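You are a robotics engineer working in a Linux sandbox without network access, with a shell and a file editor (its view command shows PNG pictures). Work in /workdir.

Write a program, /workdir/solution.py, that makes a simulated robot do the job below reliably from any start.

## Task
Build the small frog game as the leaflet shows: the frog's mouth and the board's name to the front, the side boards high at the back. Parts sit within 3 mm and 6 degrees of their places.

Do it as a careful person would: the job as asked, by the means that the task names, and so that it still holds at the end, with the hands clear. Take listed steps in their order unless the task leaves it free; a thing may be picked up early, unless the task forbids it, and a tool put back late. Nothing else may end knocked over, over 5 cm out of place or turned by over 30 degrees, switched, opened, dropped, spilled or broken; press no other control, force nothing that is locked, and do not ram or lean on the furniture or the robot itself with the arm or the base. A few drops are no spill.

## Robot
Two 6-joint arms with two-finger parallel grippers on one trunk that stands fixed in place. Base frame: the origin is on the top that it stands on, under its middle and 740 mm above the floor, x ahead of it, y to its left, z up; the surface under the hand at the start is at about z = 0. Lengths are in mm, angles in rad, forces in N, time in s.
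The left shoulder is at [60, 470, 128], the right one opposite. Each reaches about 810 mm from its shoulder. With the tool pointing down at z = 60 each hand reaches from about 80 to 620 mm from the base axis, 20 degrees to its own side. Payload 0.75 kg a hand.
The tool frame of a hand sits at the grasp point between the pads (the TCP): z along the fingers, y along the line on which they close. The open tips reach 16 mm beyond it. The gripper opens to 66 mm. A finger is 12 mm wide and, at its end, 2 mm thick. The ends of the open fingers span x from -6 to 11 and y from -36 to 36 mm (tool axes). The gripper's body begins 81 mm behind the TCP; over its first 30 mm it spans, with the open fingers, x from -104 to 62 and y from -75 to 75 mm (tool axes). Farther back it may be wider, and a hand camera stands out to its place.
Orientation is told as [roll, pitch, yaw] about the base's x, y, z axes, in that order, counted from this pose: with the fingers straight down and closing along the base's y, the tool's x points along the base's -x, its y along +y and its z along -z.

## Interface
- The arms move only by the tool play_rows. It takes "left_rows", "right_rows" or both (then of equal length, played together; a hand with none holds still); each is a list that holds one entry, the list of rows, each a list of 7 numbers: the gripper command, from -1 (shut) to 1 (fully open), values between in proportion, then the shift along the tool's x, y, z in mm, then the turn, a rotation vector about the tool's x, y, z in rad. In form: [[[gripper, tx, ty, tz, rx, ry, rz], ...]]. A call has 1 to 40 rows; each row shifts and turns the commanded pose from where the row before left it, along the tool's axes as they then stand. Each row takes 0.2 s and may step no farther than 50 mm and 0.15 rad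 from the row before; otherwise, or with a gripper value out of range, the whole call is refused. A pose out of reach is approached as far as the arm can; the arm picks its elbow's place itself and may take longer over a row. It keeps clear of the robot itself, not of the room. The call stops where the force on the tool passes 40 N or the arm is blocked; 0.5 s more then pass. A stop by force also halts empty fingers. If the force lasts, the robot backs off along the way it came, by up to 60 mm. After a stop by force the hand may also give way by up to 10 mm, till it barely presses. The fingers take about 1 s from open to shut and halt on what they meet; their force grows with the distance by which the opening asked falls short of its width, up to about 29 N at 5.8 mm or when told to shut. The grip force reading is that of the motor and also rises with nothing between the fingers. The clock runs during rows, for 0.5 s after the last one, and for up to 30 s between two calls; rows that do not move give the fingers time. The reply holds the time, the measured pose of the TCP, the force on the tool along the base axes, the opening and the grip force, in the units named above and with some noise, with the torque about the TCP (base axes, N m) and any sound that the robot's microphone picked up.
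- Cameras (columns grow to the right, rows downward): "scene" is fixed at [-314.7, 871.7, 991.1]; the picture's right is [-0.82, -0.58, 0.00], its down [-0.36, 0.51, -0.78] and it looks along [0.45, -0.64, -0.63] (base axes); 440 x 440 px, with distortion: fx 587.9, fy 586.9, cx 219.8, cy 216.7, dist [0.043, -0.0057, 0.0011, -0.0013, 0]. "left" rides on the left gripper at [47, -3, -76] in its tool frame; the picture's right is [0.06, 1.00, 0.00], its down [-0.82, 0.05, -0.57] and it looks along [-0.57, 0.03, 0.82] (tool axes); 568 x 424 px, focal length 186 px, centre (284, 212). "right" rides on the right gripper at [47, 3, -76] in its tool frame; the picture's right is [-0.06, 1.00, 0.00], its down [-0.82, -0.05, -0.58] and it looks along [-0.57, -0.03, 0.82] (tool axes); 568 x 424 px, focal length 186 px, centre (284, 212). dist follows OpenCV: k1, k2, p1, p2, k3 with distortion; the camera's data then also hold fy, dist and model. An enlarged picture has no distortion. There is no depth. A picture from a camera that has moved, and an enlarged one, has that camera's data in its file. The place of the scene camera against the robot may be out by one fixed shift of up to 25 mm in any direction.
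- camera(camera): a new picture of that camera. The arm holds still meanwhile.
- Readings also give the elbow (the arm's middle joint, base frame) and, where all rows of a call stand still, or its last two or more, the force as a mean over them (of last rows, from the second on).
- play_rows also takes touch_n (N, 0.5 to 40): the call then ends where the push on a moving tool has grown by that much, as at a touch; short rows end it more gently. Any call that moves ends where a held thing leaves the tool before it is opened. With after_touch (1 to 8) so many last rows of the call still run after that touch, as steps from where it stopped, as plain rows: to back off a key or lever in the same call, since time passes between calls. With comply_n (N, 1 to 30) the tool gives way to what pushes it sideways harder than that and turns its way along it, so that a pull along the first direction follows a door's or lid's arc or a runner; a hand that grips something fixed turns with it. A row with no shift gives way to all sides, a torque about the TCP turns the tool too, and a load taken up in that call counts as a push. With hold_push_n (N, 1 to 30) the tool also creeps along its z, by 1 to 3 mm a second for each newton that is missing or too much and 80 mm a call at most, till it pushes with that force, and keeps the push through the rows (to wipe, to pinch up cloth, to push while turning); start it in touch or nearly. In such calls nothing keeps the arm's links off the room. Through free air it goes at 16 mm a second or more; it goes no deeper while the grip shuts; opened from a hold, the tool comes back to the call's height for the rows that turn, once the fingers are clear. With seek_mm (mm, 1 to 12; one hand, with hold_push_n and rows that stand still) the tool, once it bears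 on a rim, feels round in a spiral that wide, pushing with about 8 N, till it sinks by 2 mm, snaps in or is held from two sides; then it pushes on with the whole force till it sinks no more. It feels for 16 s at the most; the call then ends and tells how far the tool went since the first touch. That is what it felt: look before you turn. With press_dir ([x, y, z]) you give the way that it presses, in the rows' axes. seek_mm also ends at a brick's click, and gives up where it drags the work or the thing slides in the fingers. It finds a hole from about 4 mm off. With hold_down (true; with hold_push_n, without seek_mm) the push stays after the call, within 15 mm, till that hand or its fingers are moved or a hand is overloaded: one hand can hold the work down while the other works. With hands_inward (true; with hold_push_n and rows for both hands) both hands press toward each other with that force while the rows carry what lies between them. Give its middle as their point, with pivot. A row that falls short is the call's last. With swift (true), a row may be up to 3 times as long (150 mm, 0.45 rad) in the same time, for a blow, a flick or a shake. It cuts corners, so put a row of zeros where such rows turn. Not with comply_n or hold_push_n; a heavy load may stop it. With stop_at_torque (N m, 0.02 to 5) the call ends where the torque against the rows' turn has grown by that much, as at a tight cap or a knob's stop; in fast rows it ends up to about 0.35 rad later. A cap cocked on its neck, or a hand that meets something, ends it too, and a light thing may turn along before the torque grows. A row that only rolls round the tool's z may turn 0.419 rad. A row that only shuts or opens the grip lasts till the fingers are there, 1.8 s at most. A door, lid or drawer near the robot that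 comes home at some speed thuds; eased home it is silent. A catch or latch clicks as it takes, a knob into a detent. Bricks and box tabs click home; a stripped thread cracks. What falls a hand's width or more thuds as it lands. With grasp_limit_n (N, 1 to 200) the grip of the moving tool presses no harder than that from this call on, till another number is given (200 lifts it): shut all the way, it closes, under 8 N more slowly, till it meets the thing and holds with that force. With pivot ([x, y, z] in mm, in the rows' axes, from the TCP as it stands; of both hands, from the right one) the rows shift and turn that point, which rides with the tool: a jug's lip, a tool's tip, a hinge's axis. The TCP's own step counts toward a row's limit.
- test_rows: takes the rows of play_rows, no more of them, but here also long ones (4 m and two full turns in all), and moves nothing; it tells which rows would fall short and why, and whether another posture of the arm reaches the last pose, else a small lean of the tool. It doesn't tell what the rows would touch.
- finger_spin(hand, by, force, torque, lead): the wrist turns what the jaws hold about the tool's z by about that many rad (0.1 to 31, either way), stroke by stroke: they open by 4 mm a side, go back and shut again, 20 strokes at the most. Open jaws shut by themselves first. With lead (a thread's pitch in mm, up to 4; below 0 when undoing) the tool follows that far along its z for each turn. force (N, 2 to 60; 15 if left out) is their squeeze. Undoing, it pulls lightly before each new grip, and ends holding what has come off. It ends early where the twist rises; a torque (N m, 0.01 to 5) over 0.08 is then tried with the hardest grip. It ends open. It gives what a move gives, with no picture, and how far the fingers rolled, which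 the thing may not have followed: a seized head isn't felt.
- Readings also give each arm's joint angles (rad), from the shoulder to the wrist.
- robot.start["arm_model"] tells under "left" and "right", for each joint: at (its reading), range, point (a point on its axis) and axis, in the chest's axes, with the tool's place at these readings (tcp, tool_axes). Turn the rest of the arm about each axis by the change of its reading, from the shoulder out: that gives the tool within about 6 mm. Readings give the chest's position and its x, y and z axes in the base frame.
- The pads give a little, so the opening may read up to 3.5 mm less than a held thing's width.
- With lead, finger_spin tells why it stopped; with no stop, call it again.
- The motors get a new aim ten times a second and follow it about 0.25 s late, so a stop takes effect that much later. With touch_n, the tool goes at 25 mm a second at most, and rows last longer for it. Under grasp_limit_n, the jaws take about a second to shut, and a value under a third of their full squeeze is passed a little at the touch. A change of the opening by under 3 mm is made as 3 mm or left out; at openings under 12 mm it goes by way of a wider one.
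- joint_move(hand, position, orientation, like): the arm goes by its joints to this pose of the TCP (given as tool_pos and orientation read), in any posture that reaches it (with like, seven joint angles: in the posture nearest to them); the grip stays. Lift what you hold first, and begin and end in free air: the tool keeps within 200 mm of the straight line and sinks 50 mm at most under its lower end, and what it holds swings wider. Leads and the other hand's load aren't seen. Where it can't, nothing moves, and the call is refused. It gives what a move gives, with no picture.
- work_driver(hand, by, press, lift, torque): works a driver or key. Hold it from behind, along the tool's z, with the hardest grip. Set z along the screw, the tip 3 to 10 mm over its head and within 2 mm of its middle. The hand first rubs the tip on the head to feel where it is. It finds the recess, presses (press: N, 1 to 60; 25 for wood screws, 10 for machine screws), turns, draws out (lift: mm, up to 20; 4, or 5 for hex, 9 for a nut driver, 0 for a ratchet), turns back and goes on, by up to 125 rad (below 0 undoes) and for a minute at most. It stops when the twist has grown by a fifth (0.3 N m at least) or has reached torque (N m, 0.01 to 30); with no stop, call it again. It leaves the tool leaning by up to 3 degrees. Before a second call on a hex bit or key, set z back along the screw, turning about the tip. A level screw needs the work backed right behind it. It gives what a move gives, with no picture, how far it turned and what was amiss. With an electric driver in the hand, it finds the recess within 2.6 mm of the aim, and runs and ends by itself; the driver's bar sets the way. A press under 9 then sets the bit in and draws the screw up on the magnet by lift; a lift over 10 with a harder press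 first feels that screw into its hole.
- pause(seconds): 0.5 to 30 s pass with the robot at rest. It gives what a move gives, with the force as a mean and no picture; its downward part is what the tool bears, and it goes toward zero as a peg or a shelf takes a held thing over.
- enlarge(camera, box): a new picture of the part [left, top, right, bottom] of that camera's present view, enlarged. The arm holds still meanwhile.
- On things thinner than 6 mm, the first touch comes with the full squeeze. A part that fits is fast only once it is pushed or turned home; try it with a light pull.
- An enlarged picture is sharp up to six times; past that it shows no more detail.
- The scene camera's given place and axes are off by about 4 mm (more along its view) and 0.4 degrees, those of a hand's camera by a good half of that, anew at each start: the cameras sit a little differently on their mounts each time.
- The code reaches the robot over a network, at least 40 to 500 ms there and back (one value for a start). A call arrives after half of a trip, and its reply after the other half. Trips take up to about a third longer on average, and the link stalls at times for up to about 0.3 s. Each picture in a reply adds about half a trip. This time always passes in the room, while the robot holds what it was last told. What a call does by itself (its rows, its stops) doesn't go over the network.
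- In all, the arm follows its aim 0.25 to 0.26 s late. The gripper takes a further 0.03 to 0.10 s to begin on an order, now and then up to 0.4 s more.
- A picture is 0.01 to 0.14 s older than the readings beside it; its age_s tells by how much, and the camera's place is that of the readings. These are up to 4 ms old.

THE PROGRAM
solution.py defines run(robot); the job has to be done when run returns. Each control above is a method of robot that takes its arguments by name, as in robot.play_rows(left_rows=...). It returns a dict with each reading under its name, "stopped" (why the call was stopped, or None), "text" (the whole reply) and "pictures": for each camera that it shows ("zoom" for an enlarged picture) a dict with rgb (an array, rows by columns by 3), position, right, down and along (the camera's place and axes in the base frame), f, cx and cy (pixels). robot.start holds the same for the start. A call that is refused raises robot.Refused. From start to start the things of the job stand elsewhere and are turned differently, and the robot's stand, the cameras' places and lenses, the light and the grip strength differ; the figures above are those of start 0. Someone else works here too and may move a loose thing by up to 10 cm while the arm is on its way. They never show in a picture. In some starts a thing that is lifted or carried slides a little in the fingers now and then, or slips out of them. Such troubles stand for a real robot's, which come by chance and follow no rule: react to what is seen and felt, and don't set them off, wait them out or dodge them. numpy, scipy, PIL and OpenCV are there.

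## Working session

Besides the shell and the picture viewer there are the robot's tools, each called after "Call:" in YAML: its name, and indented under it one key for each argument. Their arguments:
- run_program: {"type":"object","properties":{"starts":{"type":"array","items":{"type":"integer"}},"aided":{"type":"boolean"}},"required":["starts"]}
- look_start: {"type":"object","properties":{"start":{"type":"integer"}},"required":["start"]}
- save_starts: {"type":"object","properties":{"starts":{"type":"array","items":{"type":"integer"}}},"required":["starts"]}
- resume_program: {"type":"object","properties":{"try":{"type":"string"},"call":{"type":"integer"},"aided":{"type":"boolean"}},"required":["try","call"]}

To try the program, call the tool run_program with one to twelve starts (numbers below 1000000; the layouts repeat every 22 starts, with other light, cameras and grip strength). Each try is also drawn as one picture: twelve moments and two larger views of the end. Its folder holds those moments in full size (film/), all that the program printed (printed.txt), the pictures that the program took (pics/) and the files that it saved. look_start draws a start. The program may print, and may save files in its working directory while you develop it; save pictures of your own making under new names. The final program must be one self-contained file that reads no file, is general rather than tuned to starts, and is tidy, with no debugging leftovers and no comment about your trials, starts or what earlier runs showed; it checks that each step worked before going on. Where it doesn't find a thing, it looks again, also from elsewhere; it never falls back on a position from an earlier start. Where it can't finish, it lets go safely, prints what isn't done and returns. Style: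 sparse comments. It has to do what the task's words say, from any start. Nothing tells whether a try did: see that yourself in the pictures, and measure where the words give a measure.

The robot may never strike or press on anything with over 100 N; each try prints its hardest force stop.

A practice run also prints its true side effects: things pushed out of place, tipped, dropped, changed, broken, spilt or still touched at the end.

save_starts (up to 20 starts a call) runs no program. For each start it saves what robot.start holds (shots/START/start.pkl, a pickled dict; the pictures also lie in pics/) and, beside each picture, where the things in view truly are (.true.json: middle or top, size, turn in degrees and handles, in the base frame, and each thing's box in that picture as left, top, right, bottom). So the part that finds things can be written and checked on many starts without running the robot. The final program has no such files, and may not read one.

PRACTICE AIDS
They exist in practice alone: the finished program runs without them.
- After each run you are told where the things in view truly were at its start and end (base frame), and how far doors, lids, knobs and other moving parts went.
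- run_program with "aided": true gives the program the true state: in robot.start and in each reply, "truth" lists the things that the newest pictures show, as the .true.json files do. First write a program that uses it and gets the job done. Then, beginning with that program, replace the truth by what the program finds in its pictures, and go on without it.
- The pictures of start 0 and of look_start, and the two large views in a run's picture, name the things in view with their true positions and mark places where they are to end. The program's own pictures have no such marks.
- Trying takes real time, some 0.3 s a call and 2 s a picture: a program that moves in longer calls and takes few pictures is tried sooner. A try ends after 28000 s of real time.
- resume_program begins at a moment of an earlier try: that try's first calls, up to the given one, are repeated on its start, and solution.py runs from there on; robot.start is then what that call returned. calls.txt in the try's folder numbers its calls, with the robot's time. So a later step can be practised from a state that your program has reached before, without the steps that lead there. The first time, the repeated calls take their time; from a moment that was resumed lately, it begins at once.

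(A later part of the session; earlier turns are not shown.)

```bash
cd /workdir && cat dev/hook.py dev/lib.py dev/build.sh dev/resume.py dev/sub.py dev/dry.py; ls runs
```

```text
# ---- development hook
import pickle, time, traceback, sys
np.set_printoptions(precision=1, suppress=True, linewidth=200)
LOG = []
class Spy:
    def __init__(s, robot): s.robot, s.start, s.Refused, s.n, s.truth, s.last, s.pics = robot, robot.start, robot.Refused, 0, robot.start.get('truth'), robot.start, 0
    def __getattr__(s, name):
        f = getattr(s.robot, name)
        def call(**k):
            r = f(**k); s.n += 1; s.pics += name in ('camera', 'enlarge')
            if r.get('truth') and name in ('camera', 'enlarge'): s.truth = r['truth']
            if name == 'play_rows': s.last = r
            if r.get('stopped'): say('STOP', r['stopped'], r.get('left_tool_pos'), r.get('right_tool_pos'), r.get('left_grip_width'), r.get('right_grip_width'))
            return r
        return call
SPY = None; W = None
OUT = open('log.txt', 'w')
def say(*a): print(f'[{SPY.n}]', *a, file=OUT, flush=True)
def f6(d): return f'{np.round(d[:3],1)} {np.round(d[3:]/DEG,1)}'
def true_near(kind, T):
    if not SPY.truth: return None
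    c = [U @ flat(0, 0, 0, 2*np.pi*k/kind.turns) for K, U in truth_things(SPY.truth) if K is kind for k in range(kind.turns)]
    return min(c, key=lambda U: np.linalg.norm(difference(T, U) * [1,1,1,30,30,30]), default=None)
NAMES = {id(k.shape): k for k in (BOX, FROG, STAND, WHEEL, BRIDGE, POST, NAME, SIDE, HOLDER, LEAFLET)}
_search = search
def search(views, shape, guesses, doubt, others, reach, **k):
    fit = _search(views, shape, guesses, doubt, others, reach, **k); kind = NAMES[id(shape)]
    caller = sys._getframe(1).f_code.co_name
    if caller == 'sight': caller = sys._getframe(2).f_code.co_name
    if caller == 'identify' or kind is LEAFLET: return fit
    U = true_near(kind, fit.T) if fit.share > .3 else None
    say(f'  #{len(LOG)} {caller} {kind.name} share {fit.share:.2f} n {fit.count} moved', f6(difference(guesses[0], fit.T)), '' if U is None else '| vs truth ' + f6(difference(U, fit.T)))
    LOG.append(dict(tag=caller, kind=kind.name, views=[pack(v, o) for v, o in zip(views, others)], fit=fit.T, share=fit.share, guesses=guesses, doubt=doubt, reach=reach, kw=k, truth=SPY.truth, call=SPY.n))
    return fit
def pack(v, others):
    if not hasattr(v, 'png'): v.png = cv2.imencode('.png', v.rgb)[1]
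    return dict(png=v.png, f=v.f, centre=v.centre, T=v.T, others=[(s.solids, T, m) for s, T, m in others])
def wrap(cls, name, after=None, before=None):
    f = getattr(cls, name)
    def g(s, *a, **k):
        if before: before(s, *a, **k)
        r = f(s, *a, **k)
        if after: after(s, r, *a, **k)
        return r
    setattr(cls, name, g)
def tilt(T): return round(np.arccos(-T[2, 2]) / DEG)
wrap(Planner, 'next_move', lambda s, r, *a: say('PLAN', r[1].kind.name, r[0].arm.side, 'from', r[1].T[:3, 3], 'to', r[0].goal[:3, 3], 'tilt', tilt(r[1].T @ r[0].grasp.T), 'cost %.1f' % r[0].cost, 'handover' if r[0].taker else 'stop' if r[0].seat is None else '', 't %.0f' % SPY.last['time']))
wrap(Watcher, 'travel', lambda s, r, arm, goal: say(' travel', arm.side, goal[:3, 3], 'off', f6(difference(goal, arm.T))))
wrap(Calibration, 'update', lambda s, r, *a: r or say('  box sighting REJECTED'))
wrap(Arm, 'grip', lambda s, r, o: say(' grip', s.side, o, '->', s.width))
wrap(Arm, 'settle', lambda s, r, T, tol, *a, **k: say('  settle %.1f/%.1f' % (r, tol)))
_follow = Arm.follow
def follow(s, poses, free=True):
    _follow(s, poses, free)
    fr = sys._getframe(1)
    if fr.f_code.co_name == 'lower' and not free:
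        say('  circle' if len(poses) == 24 else '  lower', fr.f_locals['stage'], 'at', f6(difference(fr.f_locals['goal'], fr.f_locals['part'].T)), 'F', np.array(SPY.last[s.side + '_wrist_force']), 'w', s.width)
Arm.follow = follow
wrap(Builder, 'lower', lambda s, r, *a: r or say('  BLOCKED'))
STATES = {}
SEATS = [s for _, ss in STEPS for s in ss]
def dump_state(W):
    who = lambda c: None if c is None else 'box' if c is W.box else W.arms.index(c)
    st = {k: v for k, v in W.arms[0].robot.start.items() if k not in ('pictures', 'text', 'truth')}
    st['pictures'] = {c: {k: v for k, v in p.items() if k != 'rgb'} for c, p in W.arms[0].robot.start['pictures'].items()}
    return pickle.dumps(dict(start=st, place=W.box.place, cov=W.box.cov, extra={k: v for k, v in vars(W).items() if k not in ('arms', 'box', 'things', 'views', 'survey', 'unseen', 'fixed', 'robot', 'body', 'failures', 'aim', 'inspected')},
        arms=[dict(error=a.error, fs=a.friction.state, fc=a.friction.cov, opening=a.opening, read=a.read, width=a.width, command=a.command) for a in W.arms],
        things=[(t.kind.name, t.local, who(t.carrier), next((i for i, s in enumerate(SEATS) if s is t.seat), None), t.width) for t in W.things]))
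def load_state(robot, blob):
    global SPY, W
    d = pickle.loads(blob); SPY = Spy(robot); SPY.start = d['start']
    for p in SPY.start['pictures'].values(): p['rgb'] = np.zeros((424, 568, 3), np.uint8)
    SPY.last = {**d['start'], **robot.start}
    W = Builder(SPY); W.box.place, W.box.cov = d['place'], d['cov']; vars(W).update(d['extra']); W.things = []
    for a, s in zip(W.arms, d['arms']):
        a.friction.state, a.friction.cov = s.pop('fs'), s.pop('fc'); vars(a).update(s)
    for name, local, who, seat, width in d['things']:
        t = Thing(next(k for k in NAMES.values() if k.name == name)); t.local = local; t.width = width
        t.carrier = None if who is None else W.box if who == 'box' else W.arms[who]; t.seat = None if seat is None else SEATS[seat]; W.things.append(t)
def remember(*a, **k): STATES[SPY.n] = dump_state(W)
wrap(Planner, 'next_move', before=remember)
wrap(Builder, 'place', before=remember)
wrap(Builder, 'recover', before=lambda s: (say('TROUBLE', sys.exc_info()[1], 't %.0f' % SPY.last['time']), remember()))
wrap(Surveyor, 'scan', before=lambda s: (say('SCAN', s.lost, [t.kind.name for t in s.missing()]), remember()))
def log_tile(s, arm, view):
    LOG.append(dict(tag='tile', kind=None, views=[pack(view, s.blockers(None, arm))], share=0, truth=SPY.truth, call=SPY.n, side=arm.side, box=s.box.T, known=[(t.kind.name, t.T) for t in s.known()]))
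    say(f'  #{len(LOG)-1} tile', arm.side, view.T[:3, 3], [(t['name'], t['centre'], t['yaw'], t['tilt']) for t in SPY.truth or [] if t['tilt'] > 3])
wrap(Surveyor, 'discover', before=log_tile)
def log_admit(s, r, view, others, kind, fit):
    U = true_near(kind, fit.T)
    if r or fit.share > .5 and fit.count > 40: say('   ', 'ADMIT' if r else 'lead', kind.name, 'share %.2f n %d fill %.2f' % (fit.share, fit.count, view.fill(kind, fit.T, others)), fit.T[:3, 3], '' if U is None else '| vs truth ' + f6(difference(U, fit.T)))
wrap(Surveyor, 'admit', log_admit)
wrap(Surveyor, 'find_leaflet', lambda s, r, *a: say('LEAFLET', [t.T[:3, 3] if true_near(LEAFLET, t.T) is None else f6(difference(true_near(LEAFLET, t.T), t.T)) for t in s.known() if t.kind is LEAFLET]))
RESUME = None
def main(W): W.build()
def run(robot):
    global SPY, W
    t0 = time.time()
    if RESUME: load_state(robot, RESUME[1]); SPY.n = RESUME[0]
    else: SPY = Spy(robot); W = Builder(SPY)
    try: main(W)
    except Exception: print(traceback.format_exc()[-400:]); say(traceback.format_exc())
    finally:
        say('END', [(t['name'], t['centre'], t['yaw'], t['tilt']) for t in SPY.truth or []])
        pickle.dump(LOG, open('log.pkl', 'wb')); pickle.dump(STATES, open('states.pkl', 'wb')); print('calls', SPY.n, 'pics', SPY.pics, 'real %.0f cpu %.0f' % (time.time() - t0, time.process_time()))
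        for a in W.arms: say(a.side, np.round(a.error * 1e3, 0), np.round(a.friction.state.T * 1e3, 1))
import glob,pickle,sys,json,time
for _f in sorted(glob.glob('/workdir/src/[a-x]_*.py')): exec(compile(open(_f).read(),_f,'exec'))
sys.path.insert(0,'/workdir/dev')
from sheet import sheet
np.set_printoptions(precision=2,suppress=True,linewidth=200)
KINDS={k.name:k for k in (BOX,FROG,STAND,WHEEL,BRIDGE,POST,NAME,SIDE,HOLDER,LEAFLET)}
def draw(view,items,others=(),s=2,gamma=1.):
    im=cv2.resize(view.rgb,None,fx=s,fy=s,interpolation=cv2.INTER_CUBIC)
    if gamma!=1: im=(255*(im/255.)**gamma).astype(np.uint8)
    for shape,T in items:
        i=visible_edges(view,shape,T,others)
        if not len(i): continue
        uv,al,n=edge_frames(view,shape,T,i); off,tr=find_edges(view,uv,al,n,2)
        for p,o,t in zip(uv,off,tr):
            cv2.circle(im,tuple(np.round(((p+.5)*s-.5)*8).astype(int)),8,(0,255,255) if abs(o)<1.2 and t>.2 else (255,0,255),-1,cv2.LINE_AA,3)
    return im
def crop(view,shape,T,im,s=2,pad=15):
    uv=np.clip(view.project(apply(T,shape.corners)),0,view.size); a=np.maximum(uv.min(0)-pad,0); b=np.minimum(uv.max(0)+pad,view.size)
    a,b=(a*s).astype(int),(b*s).astype(int); return im[a[1]:b[1],a[0]:b[0]]
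def outline(im,view,shape,T,s=2,col=(255,255,0)):
    m=cv2.resize(view.silhouette(shape,T),None,fx=s,fy=s,interpolation=cv2.INTER_NEAREST)
    cv2.drawContours(im,cv2.findContours(m,cv2.RETR_LIST,cv2.CHAIN_APPROX_NONE)[0],-1,col,1)
from scipy.spatial import cKDTree
def fitdims(build,P,free,data,rounds=5,reach=3,verbose=True,sig=[30,30,30,.2,.2,.2],ps=3.):
    """data: list of [views,T,others]"""
    for it in range(rounds):
        S=build(P); key=lambda s:np.hstack([s.P,s.n1+s.n2,np.abs(s.tangent)]); D=[]
        for k in free:
            S2=build({**P,k:P[k]+.01}); d,j=cKDTree(key(S2)).query(key(S)); D.append(np.where(d[:,None]<.1,(S2.P[j]-S.P)/.01,0))
        D=np.array(D); H=np.eye(len(free))/ps**2; g=np.zeros(len(free)); sh=[]
        for d in data:
            f=refine(d[0],S,d[1],spread(*sig),d[2],(reach,2),d[1]); d[1]=T=f.T; sh.append(f.share)
            Hh=np.zeros((6+len(free),)*2); Hh[:6,:6]=np.diag(1/np.array(sig)**2); gg=np.zeros(6+len(free))
            for v in d[0]:
                i=visible_edges(v,S,T,d[2])
                if not len(i): continue
                uv,al,n=edge_frames(v,S,T,i); e,tr=find_edges(v,uv,al,n,reach); C=inverse(v.T)@T; Q=apply(C,S.P[i]); xy=Q[:,:2]/Q[:,2:]
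                pull=np.column_stack([n,-np.sum(n*xy,1)])*v.f/Q[:,2:]@C[:3,:3]
                J=np.hstack([pull,np.cross(S.P[i],pull),np.einsum('knj,nj->nk',D[:,i],pull)]); w=tr/(1+(e/(reach*.4))**2/2)**2
                Hh+=J.T@(J*w[:,None]); gg+=J.T@(w*e)
            K=Hh[6:,:6]@np.linalg.inv(Hh[:6,:6]); H+=Hh[6:,6:]-K@Hh[:6,6:]; g+=gg[6:]-K@gg[:6]
        dx=np.linalg.solve(H,g)
        for k,x in zip(free,dx): P[k]+=float(np.clip(x,-1.5,1.5))
    sd=np.sqrt(np.diag(np.linalg.inv(H)))
    if verbose: print('share',np.round(np.percentile(sh,[0,50,100]),2),' '.join(f'{k}={P[k]:.2f}({s:.2f})' for k,s in zip(free,sd)))
    return build(P)
ALL=pickle.load(open('/workdir/dev/truth.pkl','rb'))
exec(open('/workdir/dev/truth.py').read())
def fitto(i,w,h): k=min(w/i.shape[1],h/i.shape[0]); return cv2.resize(i,None,fx=k,fy=k,interpolation=cv2.INTER_AREA)
def fitsheet(data,S,name='a.png',cols=3,size=500,gamma=.7):
    sheet([fitto(crop(d[0][0],S,d[1],draw(d[0][0],[(S,d[1])],d[2],gamma=gamma)),size,size*.75) for d in data],name,cols)
class FakeRobot:
    def __init__(s,n): s.start=pickle.load(open(f'/workdir/shots/{n}/start.pkl','rb'))
def runlog(run):
    L=pickle.load(open(glob.glob(f'/workdir/runs/{run}*/log.pkl')[0],'rb'))
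    return L
_SH={}
def unpack(e):
    v=View(cv2.imdecode(e['png'],1),e['f'],e['centre'],e['T'])
    oth=[]
    for solids,T,m in e['others']:
        key=np.vstack(solids).round(2).tobytes()
        if key not in _SH: _SH[key]=Shape(solids,spacing=30)
        oth.append((_SH[key],T,m))
    return v,oth
def entry(e):
    vs=[unpack(x) for x in e['views']]
    return [v for v,_ in vs],KINDS.get(e['kind']),[o for _,o in vs]
def show(run,ids,name='a.png',cols=2,s=1.3,gamma=.75,cropped=False):
    L=runlog(run); ims=[]
    for i in ids:
        vs,k,oths=entry(L[i])
        for v,oth in zip(vs,oths):
            im=draw(v,[(k.shape,L[i]['fit'])] if k else [],oth,s=s,gamma=gamma)
            if cropped: im=fitto(crop(v,k.shape,L[i]['fit'],im,s=s,pad=25),500,400)
            im=np.ascontiguousarray(im); cv2.putText(im,f"{i} {L[i]['share']:.2f}",(4,16),0,.55,(255,255,255),2); ims.append(im)
    sheet(ims,name,cols)
#!/bin/bash
# usage: build.sh final | dev | aided
cd /workdir
python - "$@" <<'P'
import sys,glob
mode=sys.argv[1]
s='\n'.join(open(f).read() for f in sorted(glob.glob('src/*.py')))
if mode!='final': s+='\n'+open('dev/truth.py').read()+open('dev/hook.py').read()
if mode=='aided': s+=open('dev/aid.py').read()
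for extra in sys.argv[2:]: s+=open(extra).read()
open('solution.py','w').write(s); compile(s,'solution.py','exec'); print(mode,s.count('\n'),'lines')
P
import sys,pickle,glob,zlib,base64
S=pickle.load(open(glob.glob(f'/workdir/runs/{sys.argv[1]}*/states.pkl')[0],'rb'))
if len(sys.argv)<3: print(sorted(S)); sys.exit()
n=int(sys.argv[2])
open('/workdir/dev/_state.py','w').write(f"\nimport zlib,base64\nRESUME=({n},zlib.decompress(base64.b64decode({base64.b64encode(zlib.compress(S[n]))!r})))\n")
def sub(p,*pairs):
    p='/workdir/'+p; s=open(p).read()
    for a,b in pairs:
        assert s.count(a)==1,(p,a,s.count(a))
        s=s.replace(a,b)
    open(p,'w').write(s)
import sys; sys.path.insert(0,'/workdir/dev')
from lib import *
def world(s,things=None):
    W=Watcher(FakeRobot(s)); W.things=[]
    for k,T in things or truth_things(ALL[s]):
        if k is BOX: W.box.put_box(T); W.things.append(Thing(k,T,W.box))
        else: W.things.append(Thing(k,T))
    for a in W.arms: a.read=a.home
    return W
def tilt(T): return round(np.arccos(-T[2,2])/DEG)
def dry(W):
    out=[]
    def go(a,T):
        try: p=W.path(a,T); n=len(p)
        except Trouble as e: out.append('NOPATH'); n=0
        a.read=T; return n
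    for kind,seats in STEPS:
        seats=list(seats)
        while seats:
            try: r,t=W.next_move(kind,seats)
            except Trouble: out.append(f'NOROUTE {kind.name}'); break
            a=r.arm; o=W.partner(a)
            if o.read is not o.home: go(o,o.home)
            T=t.T@r.grasp.T; a.opening=a.width=r.grasp.opening; go(a,backed(T,APPROACH)); a.read=T; t.put(t.T,a); a.opening=0; a.width=r.grasp.width; a.read=shifted(T,30*EZ)
            txt=f'{kind.name[:2]}{a.side[0].upper()}{tilt(T)}'
            if r.taker:
                go(a,r.goal@r.grasp.T); b=r.taker.arm; b.opening=b.width=30; B=r.goal@r.taker.grasp.T; go(b,backed(B,APPROACH)); b.read=B; t.put(t.T,b); b.opening=0;b.width=6; a.opening=a.width=30; a.read=backed(a.read,APPROACH); go(a,a.home)
                txt+=f'[{r.grasp.T[0,3]:.0f}]>H{tilt(B)}[{r.taker.grasp.T[0,3]:.0f}]({r.cost:.0f})'; a=b; r=W.onward(t,seats,[Route(0,b,r.taker.grasp)],False)
            T=r.goal@r.grasp.T; go(a,shifted(T,((kind.depth if r.seat is not None else 0)+HOVER)*EZ))
            if kind in BOARDS:
                n=t.T[:3,1]; o=W.partner(a); W.travel=go
                try: W.face(o,t); txt+=f' w{np.arccos(abs(o.read[:3,:3]@AIM@n))/DEG:.0f}/{np.arccos(abs(o.read[:3,1]@t.T[:3,0]))/DEG:.0f}'
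                except Trouble: txt+=' NOVIEW'
            a.read=T; t.put(r.goal,W.box); a.opening=a.width=r.grasp.width+12; a.read=backed(T,APPROACH)
            if r.seat is not None: t.seat=r.seat; seats=[s for s in seats if s is not r.seat]
            out.append(txt+('~' if r.seat is None else '')+f'({r.cost:.0f})')
    return out
if __name__=='__main__':
    for s in map(int,sys.argv[1:]):
        t0=time.time(); print(s,' '.join(dry(world(s))),f'{time.time()-t0:.0f}s',flush=True)
002_start1
003_start6
004_start6
005_start6
006_start0
006_start7
006_start9
007_start0
008_start0
009_start0
010_start0
011_start0
012_start0
013_start0
014_start0
015_start0
016_start0
017_start1
017_start2
017_start4
018_start2
019_start2
020_start4
021_start0
021_start10
021_start11
021_start14
021_start16
021_start17
021_start19
021_start3
021_start5
021_start7
021_start8
021_start9
022_start14
022_start5
022_start6
```

```bash
cd /workdir && cat /tmp/t.py; cat dev/truth.py; sed -n '/PLAN name/,$p' runs/022_start14/log.txt | cut -c1-190 | head -220
```

```text
import sys; sys.path.insert(0,'/workdir/dev')
from lib import *
data=[]; ims=[]
for run in ('022_start5','022_start6'):
    L=runlog(run)
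    for i,e in enumerate(L):
        if e['tag']=='sight_held' and e['kind']=='side board' and e['share']>.7:
            vs,k,o=entry(e); data.append([[vs[0].of_kind(SIDE)],e['fit'],o[0]])
print(len(data))
xs=[-109,-80,-50,-20,10,40,60,80,95,109]
P={f'z{i}':float(np.interp(x,[-109,78,109],[36,68,68])) for i,x in enumerate(xs)}; P['h']=109.
def build(P):
    top=[(x/109*P['h'],P[f'z{i}']) for i,x in enumerate(xs)]
    return Shape([slab([(a[0],0),(b[0],0),a,b],2.95) for a,b in zip(top,top[1:])],spacing=4)
S=fitdims(build,P,list(P),data,rounds=6,reach=4,sig=[10,10,10,.1,.1,.1])
fitsheet(data[::2][:4],S,cols=2,size=700)
def truth_things(ts):
    out=[]
    for t in ts:
        for key,k in (('game box',BOX),('iron frog',FROG),('stand',STAND),('wheel',WHEEL),('bridge',BRIDGE),('post',POST),('name',NAME),('side',SIDE),('holder',HOLDER),('game leaflet',LEAFLET)):
            if key in t['name']:
                out.append((k,flat(*t['centre'][:2],70 if k is BOX else t['foot_top_z'][0],t['yaw']*DEG+(np.pi/2 if k is HOLDER else 0))@flat(0,5 if k is FROG else 0)))
    return out
[585] PLAN name board left from [363.1 403.8   6.5] to [203.8  67.7  70. ] tilt 1 cost 2.4  t 1109
[586]  travel right [ 290.1 -470.   270. ] off [ 0.6 -1.3 -5.4] [ 0.  -1.2 -0.4]
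[587]  travel left [365.5 400.3 161.5] off [ 2.8 -0.   3.7] [-0.1  1.   0.1]
[588]   #188 sight_standing name board share 1.00 n 99 moved [-0.7  1.6 -0.1] [0.3 0.  0.1] | vs truth [1.7 7.3 0.5] [ 1.6 -0.   0. ]
[590]   settle 0.7/2.0
[592]   settle 1.2/1.5
[593]  grip left 0 -> 5.2
[595]  travel left [203.8  69.2 253.3] off [ 4.  -0.4  2.7] [-0.1 -0.3  0. ]
[596]  travel right [323.3 -60.3 278. ] off [9.5 1.7 4.7] [-0.2  0.1  2.3]
[597]   #189 sight_box box share 0.97 n 71 moved [1.2 0.2 0.8] [ 0.1 -0.1  0.1] | vs truth [ 4.  -3.2  0.8] [ 0.1 -0.1  0.6]
[598]   #190 sight_box box share 0.97 n 191 moved [0.9 0.  1.2] [ 0.4 -0.2  0. ] | vs truth [ 3.9 -3.4  1.2] [ 0.4 -0.2  0.6]
[600]   #191 sight_held name board share 0.82 n 244 moved [ -1.5   1.5 -21.1] [ 1.   0.4 -0.1] | vs truth [ 3.5 -1.8  0.9] [1.1 0.2 0.6]
[601]   settle 1.0/2.0
[602]   #192 sight_box box share 0.94 n 216 moved [ 0.1 -0.   0.6] [ 0.3 -0.1 -0. ] | vs truth [ 3.4 -3.6  0.6] [ 0.3 -0.1  0.5]
[604]   #193 sight_held name board share 0.87 n 242 moved [ 0.4  0.6 -0.3] [ 0.3 -0.1 -0.1] | vs truth [ 3.5 -2.5  0.6] [-0.1 -0.2 -0.3]
[606]   settle 0.9/1.0
[607]   lower 63 at [-0.6  1.9 63.3] [ 0.3  0.2 -0.2] F [ 2.  -4.6  1. ] w 5.2
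[608]   lower 51 at [-0.6  0.1 51.1] [0.  0.2 0.2] F [ 1.5 -3.5  0. ] w 5.2
[609]   lower 39 at [ 0.2  0.8 39.3] [ 0.1  0.1 -0.1] F [ 0.9 -3.9  0.5] w 5.2
[610]   lower 27 at [ 2.6  1.6 22.5] [ 0.2 -0.3  0. ] F [ 0.6 -2.   0. ] w 5.2
[611]   lower 15 at [ 3.   1.3 12.3] [ 0.1 -0.3 -0.1] F [ 0.4 -1.1  0.3] w 5.2
[612]   lower 3 at [ 2.6  2.7 -0.1] [ 0.2 -0.1  0. ] F [ 1.1 -0.9  0.9] w 5.2
[613]   lower -4 at [ 1.4  1.2 -0.5] [-0.1  0.5 -0. ] F [-0.4 -0.7 10.4] w 5.2
[615]  grip left 18 -> 18.2
[617]   #194 sight_box box share 0.95 n 20 moved [0.1 0.2 0. ] [0.  0.1 0. ] | vs truth [ 3.4 -3.5  0. ] [0.  0.1 0.6]
[618]  travel right [ 290.1 -470.   270. ] off [ 1.1  0.2 -7.9] [-0.8 -0.8 -1. ]
[620]  travel left [216.8 107.7 322.1] off [ 0.2  1.9 -4.8] [-0.6 -0.1 -0.5]
[621]   #195 sight_box box share 0.98 n 229 moved [0.6 0.3 0.3] [ 0.1 -0.3 -0. ] | vs truth [ 3.9 -3.4  0.3] [ 0.1 -0.3  0.5]
[622]   #196 inspect name board share 1.00 n 202 moved [ 1.9 -0.3  0.5] [0.6 0.2 0.2] | vs truth [ 3.2 -3.1  0.5] [0.6 0.2 0.8]
[623]  travel left [166.3  71.3 322.9] off [ 0.1 -2.5  2. ] [-0.4 -0.1  1.6]
[624]   #197 sight_box box share 0.82 n 282 moved [0.3 2.7 1.1] [-0.6 -0.   0. ] | vs truth [ 3.7 -0.9  1.1] [-0.6 -0.   0.6]
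[625]   #198 inspect name board share 0.99 n 198 moved [ 1.2 -3.6  1. ] [-1.  -0.5  0.4] | vs truth [ 2.5 -6.5  1. ] [-1.  -0.6  1. ]
[625] TROUBLE the name board doesn't sit right t 1195
[627]  grip left 30.2 -> 30.2
[629]  grip right 49.8 -> 49.8
[629] PLAN name board left from [204.3  70.1  70.5] to [203.2  68.4  70. ] tilt 1 cost 3.1  t 1202
[630]  travel left [204.7  38.  223.4] off [ 4.9 -2.4  0.8] [ 0.1  0.2 -1. ]
[631]   #199 sight_box box share 0.93 n 181 moved [-0.  -0.8  0.2] [0.2 0.1 0. ] | vs truth [ 3.6 -3.7  0.2] [0.2 0.1 0.6]
[632]   #200 sight_standing name board share 0.97 n 67 moved [ 8.6 -0.1  0. ] [ 0.6 -0.  -0. ] | vs truth [-5.3 -3.4  0.5] [  -0.3    0.  -179.3]
[634]   settle 0.8/2.0
[636]   settle 0.3/1.5
[637]  grip left 0 -> 5.2
[639]  travel left [204.6 100.8 252.2] off [-1.2  0.3 -3.5] [0.1 0.3 0. ]
[640]  travel right [322.4 -55.  284.4] off [9.3 1.1 8.8] [-0.8  0.3  2.7]
[641]   #201 sight_box box share 0.98 n 49 moved [ 0.1 -0.   0.1] [ 0.  -0.1  0. ] | vs truth [ 3.7 -3.1  0.1] [ 0.  -0.1  0.6]
[642]   #202 sight_box box share 0.93 n 176 moved [ 0.6 -0.7  0.4] [ 0.3 -0.1  0. ] | vs truth [ 4.2 -3.8  0.4] [ 0.3 -0.1  0.6]
[644]   #203 sight_held name board share 0.89 n 218 moved [ -7.3   1.5 -13.6] [ 0.9 -0.1 -0.3] | vs truth [-4.   1.6  0.6] [   0.2   -1.3 -179.5]
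[644] TROUBLE the name board has shifted in the hand t 1233
[647]  grip right 61.8 -> 61.7
[647] PLAN name board left from [200.3  62.6 160.5] to [203.7  68.7  70. ] tilt 1 cost 2.0  t 1240
[648]  travel right [ 290.1 -470.   270. ] off [ 2.4  0.1 -3.4] [-0.6 -0.6 -1.1]
[649]  travel left [202.2  28.7 265.8] off [-2.6 -0.   3.4] [ 0.6  0.2 -0.2]
[650]  travel right [ 75.4 -18.2 308.9] off [11.3 -0.6 -5. ] [-0.4  0.9 -1.3]
[651]   #204 sight_box box share 0.90 n 384 moved [-0.2  0.1  0.3] [ 0.  -0.  -0.2] | vs truth [ 3.6 -3.3  0.3] [ 0.  -0.   0.4]
[652]   #205 sight_box box share 0.97 n 225 moved [ 0.4 -0.4  1.2] [ 0.5 -0.1  0.1] | vs truth [ 4.2 -3.8  1.2] [ 0.5 -0.1  0.6]
[654]   #206 sight_held name board share 0.89 n 209 moved [0.3 0.2 0.3] [0.1 0.1 0.1] | vs truth [ 3.5 -3.5  0.6] [ 0.4 -0.1  0.6]
[655]   settle 0.7/2.0
[656]   #207 sight_box box share 0.96 n 197 moved [-0.   0.1  0.9] [ 0.5 -0.1 -0.1] | vs truth [ 3.7 -3.4  0.9] [ 0.5 -0.1  0.5]
[658]   #208 sight_held name board share 0.85 n 227 moved [0.3 0.2 0.5] [ 0. -0.  0.] | vs truth [ 4.1 -4.3  1.6] [-0.6 -0.2  0.3]
[662]   settle 1.3/1.0
[663]   lower 63 at [-0.   0.2 63.7] [ 0.2  0.2 -0. ] F [ 1.6 -5.2  1.1] w 5.2
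[664]   lower 51 at [ 0.4 -0.6 52.5] [-0.1  0.5  0. ] F [ 2.3 -5.5  0.5] w 5.2
[665]   lower 39 at [ 2.3  0.1 39.2] [-0.2  0.2 -0. ] F [ 1.3 -5.6  0.7] w 5.2
[666]   lower 27 at [ 0.9  1.  28. ] [-0.1  0.5 -0.1] F [ 1.7 -5.4  0.2] w 5.2
[667]   lower 15 at [ 1.1  1.1 14.9] [-0.1  0.5  0.1] F [ 1.3 -3.6  0.5] w 5.2
[668]   lower 3 at [0.9 0.7 5.6] [-0.1  0.5 -0.2] F [ 0.1 -2.   0.7] w 5.2
[669]   lower -4 at [-0.1  0.1  0.1] [-0.2  0.7  0. ] F [-0.5 -1.6  7.7] w 5.2
[671]  grip left 18 -> 18.2
[673]   #209 sight_box box share 0.82 n 217 moved [-0.3  3.9 -1.8] [-1.6 -0.   0. ] | vs truth [ 3.4  0.3 -1.8] [-1.6 -0.   0.5]
[673]   box sighting REJECTED
[674]   #210 inspect name board share 0.98 n 181 moved [ 0.7 -0.3  1. ] [-0.9 -1.2  1.2] | vs truth [ 2.5 -4.   1. ] [-0.9 -1.2  1.8]
[675]  travel right [ 290.1 -470.   270. ] off [-2.7 -8.3 -3.5] [ 0.4 -0.1  1.8]
[676]  travel left [208.7 108.7 322.1] off [ 0.4  2.2 -5.5] [-0.6  0.  -0.3]
[677]   #211 sight_box box share 0.98 n 206 moved [ 0.1 -7.6  1. ] [-0.3 -0.2  0.2] | vs truth [ 3.8 -3.1  1. ] [-0.3 -0.2  0.6]
[677]   box sighting REJECTED
[678]   #212 inspect name board share 1.00 n 202 moved [1.7 1.1 0.4] [ 0.6 -0.1  0.2] | vs truth [ 3.5 -2.7  0.4] [ 0.6 -0.1  0.7]
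[679]  travel left [165.7  71.6 322.9] off [ 1.1 -2.5  0.1] [-0.4 -0.3  1.4]
[680]   #213 sight_box box share 0.84 n 286 moved [0.2 1.7 1.2] [-0.7  0.2 -0.1] | vs truth [ 4.1 -1.2  1.2] [-0.7  0.2  0.5]
[681]   #214 inspect name board share 0.99 n 183 moved [ 1.3 -2.   0.6] [-0.9 -0.7  0.5] | vs truth [ 3.1 -5.7  0.6] [-0.9 -0.7  1. ]
[681] TROUBLE the name board doesn't sit right t 1313
[683]  grip left 30.2 -> 30.2
[685]  grip right 66.0 -> 65.8
[685] PLAN name board left from [202.9  70.4  70.4] to [202.   68.8  70. ] tilt 1 cost 3.5  t 1320
[686]  travel left [203.2  42.6 223.2] off [-2.5  2.5  1.3] [ 0.2  0.2 -0.6]
[687]   #215 sight_box box share 0.93 n 252 moved [-0.3 -1.9  0.2] [ 0.2 -0.  -0.1] | vs truth [ 3.6 -3.6  0.2] [ 0.2 -0.   0.5]
[688]   #216 sight_standing name board share 1.00 n 116 moved [-8.9 -1.1 -0.7] [0.3 0.  0. ] | vs truth [12.2 -2.3 -0.3] [   0.1    0.4 -179.3]
[690]   settle 2.0/2.0
[692]   settle 1.0/1.5
[693]  grip left 0 -> 5.2
[695]  travel left [203.1  95.5 250.4] off [-0.4 -0.1 -2.1] [ 0.2 -0.2 -0.1]
[696]  travel right [321.2 -56.2 282.9] off [-0.4  3.1  9. ] [-0.5  0.5  2.1]
[697]   #217 sight_box box share 0.97 n 38 moved [ 0.  -0.2 -0.1] [-0. -0. -0.] | vs truth [ 3.8 -2.8 -0.1] [-0.  -0.   0.6]
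[698]   #218 sight_box box share 0.93 n 206 moved [ 0.1 -0.8  0.4] [ 0.2  0.1 -0.2] | vs truth [ 3.8 -3.4  0.4] [0.2 0.1 0.4]
[700]   #219 sight_held name board share 0.89 n 232 moved [8.1 1.1 1. ] [ 0.4 -0.4 -0.1] | vs truth [-3.3  2.   1.5] [  -0.2   -0.9 -179.3]
[700] TROUBLE the name board has shifted in the hand t 1351
[703]  grip right 66.0 -> 65.8
[703] PLAN name board left from [202.9  77.4 173.7] to [203.4  68.8  70. ] tilt 0 cost 2.6  t 1358
[704]  travel right [ 290.1 -470.   270. ] off [ 1.3 -1.8 -7. ] [-0.5 -0.6 -1.1]
[705]  travel left [202.   49.5 249.3] off [0.3 0.5 0.7] [ 0.  -0.3  0.4]
[706]  travel right [322.4 -55.5 280.1] off [5.7 1.1 9.7] [-1.   0.1  3. ]
[707]   #220 sight_box box share 0.98 n 48 moved [-0.1 -0.1 -0.2] [-0. -0.  0.] | vs truth [ 3.7 -3.1 -0.2] [-0.  -0.   0.5]
[708]   #221 sight_box box share 0.91 n 187 moved [-0.  -0.6  0.3] [ 0.2 -0.2 -0. ] | vs truth [ 3.8 -3.7  0.3] [ 0.2 -0.2  0.5]
[710]   #222 sight_held name board share 0.90 n 210 moved [-8.5  2.2 -7.2] [1.1 7.  0. ] | vs truth [-2.8 -1.9 16.3] [1.1 6.7 0.3]
[711]   settle 1.7/2.0
[712]   #223 sight_box box share 0.93 n 170 moved [0.2 0.1 0.7] [ 0.2 -0.3  0.1] | vs truth [ 3.9 -3.3  0.7] [ 0.2 -0.3  0.6]
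[714]   #224 sight_held name board share 0.84 n 241 moved [-0.4 -0.2  0. ] [-0.2  0.   0.1] | vs truth [ 2.9 -3.2  1. ] [-0.3  0.3  0.6]
[716]   settle 0.9/1.0
[717]   lower 63 at [ 1.  -0.7 63. ] [-0.1  0.3 -0.2] F [ 2.  -5.3  0.4] w 5.2
[718]   lower 51 at [ 0.7  0.2 50.3] [-0.1  0.2 -0. ] F [ 1.2 -5.   0.5] w 5.2
[719]   lower 39 at [ 1.6  0.7 38.5] [-0.1  0.2 -0. ] F [ 1.3 -4.6 -0.3] w 5.2
[720]   lower 27 at [ 2.   1.1 25.5] [ 0.1  0.  -0.1] F [-0.3 -2.3  1.6] w 5.2
[721]   lower 15 at [ 2.4  0.7 10.7] [-0.   0.  -0.1] F [ 1.3 -3.3  1.6] w 5.2
[722]   lower 3 at [2.5 0.9 1.4] [-0.1  0.1 -0.1] F [ 1.3 -2.1  0.4] w 5.2
[723]   lower -4 at [1.5 0.6 0. ] [-0.3  0.6  0. ] F [ 1.5 -3.3 10.7] w 5.2
[725]  grip left 18 -> 18.2
[727]   #225 sight_box box share 0.00 n 0 moved [0. 0. 0.] [0. 0. 0.] 
[728]  travel right [ 290.1 -470.   270. ] off [ 0.5 -1.  -5.4] [-0.6 -0.5 -1.7]
[730]  travel left [216.6 108.2 322.1] off [ 1.5  0.6 -3.3] [-0.6  0.3 -0.5]
[731]   #226 sight_box box share 0.99 n 235 moved [-0.   0.1  0.4] [-0.1 -0.4  0. ] | vs truth [ 3.7 -3.3  0.4] [-0.1 -0.4  0.6]
[732]   #227 inspect name board share 1.00 n 202 moved [ 2.  -0.3  0.4] [ 0.6 -0.1  0. ] | vs truth [ 3.8 -3.   0.4] [ 0.6 -0.1  0.6]
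[733]  travel left [166.1  71.6 322.9] off [ 0.8 -2.4  1.6] [-0.6 -0.1  1.4]
[734]   #228 sight_box box share 0.85 n 282 moved [0.1 2.4 1.4] [-0.6  0.1  0. ] | vs truth [ 3.8 -1.   1.4] [-0.6  0.1  0.6]
[735]   #229 inspect name board share 0.99 n 190 moved [ 1.2 -3.9  0.9] [-1.  -0.8  0.4] | vs truth [ 3.  -6.6  0.9] [-1.  -0.8  0.9]
[735] TROUBLE the name board doesn't sit right t 1434
[737]  grip left 30.2 -> 30.2
[739]  grip right 66.0 -> 65.8
[739] PLAN name board left from [204.2  70.6  70.4] to [203.1  68.7  70. ] tilt 1 cost 4.3  t 1440
[740]  travel left [203.3  12.8 218.3] off [ 2.9 -1.2  1.3] [ 0.   0.2 -1.1]
[741]   #230 sight_box box share 0.93 n 193 moved [-0.2 -0.8  0.5] [ 0.2 -0.2 -0. ] | vs truth [ 3.7 -3.6  0.5] [ 0.2 -0.2  0.5]
[742]   #231 sight_standing name board share 0.95 n 83 moved [ 9.8 -0.7 -0.8] [ 0.2 -0.   0.1] | vs truth [-6.1 -2.5 -0.3] [   0.2    0.7 -179.3]
[744]   settle 0.8/2.0
[746]   settle 0.3/1.5
[747]  grip left 0 -> 5.2
[749]  travel left [205.5 126.  248. ] off [-2.5  1.4 -2.1] [0.1 0.4 0.3]
[750]  travel right [321.  -53.4 283.1] off [4.7 4.8 8.6] [-0.7  0.4  3. ]
[751]   #232 sight_box box share 0.98 n 42 moved [-0.  -0.1 -0.1] [-0.  0. -0.] | vs truth [ 3.8 -3.1 -0.1] [-0.   0.   0.5]
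[752]   #233 sight_box box share 0.92 n 182 moved [ 0.3 -0.4  0.6] [ 0.3  0.  -0. ] | vs truth [ 4.1 -3.4  0.6] [0.3 0.  0.5]
[754]   #234 sight_held name board share 0.88 n 208 moved [-8.1  2.   0.5] [ 1.1 -0.2 -0.4] | vs truth [-3.9  1.5 -0.1] [  -0.    -1.5 -179.8]
[754] TROUBLE the name board has shifted in the hand t 1471
[757]  grip right 66.0 -> 65.8
[757] PLAN name board left from [200.5  62.9 173.2] to [203.5  68.8  70. ] tilt 1 cost 2.2  t 1478
[758]  travel right [ 290.1 -470.   270. ] off [-0.7 -1.5 -8.1] [-0.7 -0.7 -1. ]
[759]  travel left [200.7   3.1 247.4] off [-2.8 -0.4  2.1] [ 0.4  0.5 -0.6]
[760]  travel right [321.4 -57.8 279.1] off [ 6.   3.  10.5] [-0.8  0.5  3.1]
[761]   #235 sight_box box share 0.99 n 53 moved [-0.1 -0.  -0.1] [-0. -0.  0.] | vs truth [ 3.8 -3.2 -0.1] [-0.  -0.   0.6]
[762]   #236 sight_box box share 0.93 n 183 moved [ 0.  -0.2  1. ] [ 0.3 -0.2  0. ] | vs truth [ 3.9 -3.5  1. ] [ 0.3 -0.2  0.6]
[764]   #237 sight_held name board share 0.80 n 205 moved [0.3 3.3 0.6] [1.6 0.  0.4] | vs truth [ 4.3 -1.2  0.9] [ 2.1 -0.3  0.4]
[764]   #238 sight_held name board share 0.80 n 205 moved [ 0.3  3.2 10.6] [1.6 0.  0.4] | vs truth [ 4.3 -1.2  0.9] [ 2.1 -0.3  0.4]
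[765]   settle 1.2/2.0
[766]   #239 sight_box box share 0.98 n 181 moved [-0.  -0.   0.2] [0.1 0.  0.1] | vs truth [ 3.9 -3.4  0.2] [0.1 0.  0.6]
[768]   #240 sight_held name board share 0.86 n 241 moved [ 0.1  1.  -0.8] [ 0.6 -0.  -0.1] | vs truth [ 4.  -2.5 -0.2] [ 0.5 -0.1  0.3]
[772]   settle 2.4/1.0
[773]   lower 63 at [ 0.7  1.1 63. ] [ 0.2  0.1 -0. ] F [ 2.  -5.2  0.3] w 5.2
[774]   lower 51 at [ 0.8  1.  51.5] [ 0.  -0.2 -0.2] F [ 1.5 -6.   0.8] w 5.2
[775]   lower 39 at [ 0.3  1.3 38.6] [ 0.   0.2 -0.2] F [ 1.1 -5.4  1.7] w 5.2
[776]   lower 27 at [ 0.9  1.3 29.2] [-0.1  0.3 -0.2] F [ 0.4 -6.9  0.9] w 5.2
[777]   lower 15 at [ 1.1  1.6 13.7] [-0.1  0.2 -0.1] F [ 0.4 -5.3  2.3] w 5.2
[778]   lower 3 at [0.9 1.9 2.7] [-0.   0.3 -0.2] F [ 0.2 -4.1  1.1] w 5.2
[779]   lower -4 at [ 0.1  1.6 -1.1] [-0.1  0.5 -0.2] F [-0.1 -4.5  9.4] w 5.2
[781]  grip left 18 -> 18.2
[783]   #241 sight_box box share 0.00 n 0 moved [0. 0. 0.] [0. 0. 0.] 
[784]  travel right [ 290.1 -470.   270. ] off [ 0.5  1.2 -5. ] [-0.8 -0.5 -1.4]
[785]  travel left [216.6 108.2 322.1] off [ 0.3 -1.1 -4.7] [-0.6  0.4 -0.6]
[786]   #242 sight_box box share 1.00 n 238 moved [-0.2  0.3  0.3] [ 0.1 -0.3 -0.1] | vs truth [ 3.7 -3.1  0.3] [ 0.1 -0.3  0.5]
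[787]   #243 inspect name board share 1.00 n 202 moved [1.9 0.3 0.1] [ 0.6  0.1 -0.2] | vs truth [ 3.8 -3.3  0.1] [0.6 0.1 0.4]
[788]  travel left [166.1  71.6 322.9] off [ 0.7 -4.3  2.2] [-0.4 -0.2  1.2]
[789]   #244 sight_box box share 0.87 n 283 moved [0.4 2.2 1. ] [-0.7  0.2 -0.1] | vs truth [ 4.2 -1.2  1. ] [-0.7  0.2  0.5]
[790]   #245 inspect name board share 1.00 n 182 moved [ 1.1 -3.5  0.5] [-1.  -0.7  0. ] | vs truth [ 3.  -7.1  0.5] [-1.  -0.7  0.6]
[790] TROUBLE the name board doesn't sit right t 1551
[792]  grip left 30.2 -> 30.2
[794]  grip right 66.0 -> 65.8
[794] PLAN name board left from [203.5  70.6  70.1] to [203.1  68.8  70. ] tilt 15 cost 4.5  t 1557
[795]  travel left [205.7  85.  221.2] off [-2.8  2.1  1. ] [-0.2  0.1 -0.1]
[796]   #246 sight_box box share 0.93 n 209 moved [ 0.  -0.6  0.2] [ 0.1  0.  -0.1] | vs truth [ 4.  -3.4  0.2] [0.1 0.  0.5]
[797]   #247 sight_standing name board share 1.00 n 80 moved [-6.3 -0.7 -0.4] [ 0.1  0.  -0.1] | vs truth [10.1 -2.7 -0.3] [  -0.1    0.7 -179.7]
[799]   settle 0.8/2.0
[802]   settle 1.6/1.5
[803]  grip left 0 -> 5.2
[806]  travel left [201.7  35.1 251.9] off [-0.6  1.2 -0.5] [ 0.2  0.4 -0.4]
[807]  travel right [323.2 -55.6 281.6] off [7.1 3.7 5.8] [-0.6  0.3  2.5]
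[808]   #248 sight_box box share 0.98 n 52 moved [-0.1  0.2 -0. ] [-0.   0.   0.1] | vs truth [ 3.8 -2.7 -0. ] [-0.   0.   0.6]
[809]   #249 sight_box box share 0.99 n 186 moved [-0.  -0.1  0.2] [ 0.3  0.  -0.1] | vs truth [ 3.9 -3.1  0.2] [0.3 0.  0.5]
[811]   #250 sight_held name board share 0.88 n 209 moved [ 1.6  2.  -3. ] [ 0.9  3.4 -0.3] | vs truth [-0.6  0.8  7. ] [ -4.6   1.8 179.6]
[811] TROUBLE the name board has shifted in the hand t 1591
[814]  grip right 66.0 -> 65.8
[814] PLAN name board left from [201.9  69.9 165. ] to [203.3  68.7  70. ] tilt 15 cost 2.7  t 1598
[815]  travel right [ 290.1 -470.   270. ] off [-2.7  0.6 -6. ] [-0.6 -0.8 -1.3]
[817]  travel left [204.2 109.  252.6] off [ 2.2 -0.2 -2.4] [0.4 0.6 0.3]
[818]  travel right [322.8 -58.9 283.1] off [5.1 2.8 6.5] [-0.6  0.3  2.7]
[819]   #251 sight_box box share 0.98 n 46 moved [ 0.2 -0.   0.1] [ 0.  -0.  -0.1] | vs truth [ 4.  -3.   0.1] [ 0.  -0.   0.5]
[820]   #252 sight_box box share 0.94 n 211 moved [ 0.4 -0.8  0.3] [ 0.1  0.1 -0. ] | vs truth [ 4.3 -3.8  0.3] [0.1 0.1 0.5]
[822]   #253 sight_held name board share 0.83 n 211 moved [ 1.1  4.4 -0.3] [ 2.3 -0.3 -0.2] | vs truth [ 4.5 -0.7  0.5] [2.  0.  0.2]
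[823]   settle 1.7/2.0
[824]   #254 sight_box box share 0.93 n 210 moved [-0.3  0.2  0.2] [ 0.1 -0.1 -0. ] | vs truth [ 3.8 -3.2  0.2] [ 0.1 -0.1  0.5]
[826]   #255 sight_held name board share 0.85 n 234 moved [-0.3 -1.5  0.4] [-0.8  0.2  0.3] | vs truth [ 4.2 -3.9  0.7] [-0.8 -0.   0.1]
[830]   settle 1.4/1.0
[831]   lower 63 at [ 0.5  0.3 62.1] [ 0.1 -0.1 -0. ] F [ 0.1 -1.9  0.7] w 5.2
[832]   lower 51 at [ 2.   0.3 51.7] [-0.  -0.1 -0. ] F [ 1.5 -3.8  0.5] w 5.2
[833]   lower 39 at [ 1.8  2.2 39. ] [ 0.3 -0.  -0. ] F [-0.7 -0.3 -0.6] w 5.2
[834]   lower 27 at [ 2.4  0.7 25.9] [-0.  0. -0.] F [-0.1 -2.   0.9] w 5.2
[835]   lower 15 at [ 2.6  1.1 15.2] [-0.   0.   0.1] F [ 0.2 -0.7  1.6] w 5.2
[836]   lower 3 at [2.8 1.6 3.4] [ 0.  -0.1  0. ] F [-0.1 -1.4  0.9] w 5.2
[837]   lower -4 at [1.5 0.6 0.5] [-0.1  0.3  0. ] F [ 1.  -2.8  9.1] w 5.2
[839]  grip left 18 -> 18.2
[841]   #256 sight_box box share 0.00 n 0 moved [0. 0. 0.] [0. 0. 0.] 
[842]  travel right [ 290.1 -470.   270. ] off [ 1.7 -0.4 -5.6] [-0.5 -0.6 -1.3]
[844]  travel left [216.5 108.4 322.1] off [ 1.2  2.3 -2.3] [-0.4  0.  -0.3]
[845]   #257 sight_box box share 1.00 n 231 moved [-0.2  0.6  0.3] [-0.  -0.3  0. ] | vs truth [ 3.8 -2.7  0.3] [-0.  -0.3  0.5]
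[846]   #258 inspect name board share 1.00 n 184 moved [ 1.4 -0.4  0.1] [0.6 0.1 0.2] | vs truth [ 3.4 -3.   0.1] [0.6 0.1 0.7]
[847]  travel left [166.   71.8 322.9] off [ 0.8 -2.1  0.8] [-0.4 -0.   1.2]
[848]   #259 sight_box box share 0.82 n 283 moved [0.4 1.9 0.9] [-0.6  0.3 -0. ] | vs truth [ 4.3 -1.3  0.9] [-0.6  0.3  0.5]
[849]   #260 inspect name board share 0.99 n 177 moved [ 1.3 -4.5  0.2] [-1.  -0.6  0.4] | vs truth [ 3.4 -7.   0.2] [-1.  -0.6  0.9]
[849] TROUBLE the name board doesn't sit right t 1677
[851]  grip left 30.2 -> 30.2
[853]  grip right 66.0 -> 65.8
[853] PLAN name board left from [204.1  70.3  70.1] to [203.1  68.9  70. ] tilt 15 cost 5.6  t 1684
[854]  travel left [206.   80.  219.9] off [ 4.7 -2.   2. ] [ 0.   0.1 -0.7]
[855]   #261 sight_box box share 0.94 n 305 moved [-0.  -0.9 -0.1] [-0.  0. -0.] | vs truth [ 4.  -3.7 -0.1] [-0.   0.   0.5]
[856]   #262 sight_standing name board share 1.00 n 136 moved [ 3.6  0.3 -0.1] [ 0.5  0.  -0.1] | vs truth [-0.2 -3.6  0. ] [  -0.2    0.1 -179.3]
[859]   settle 1.3/2.0
```

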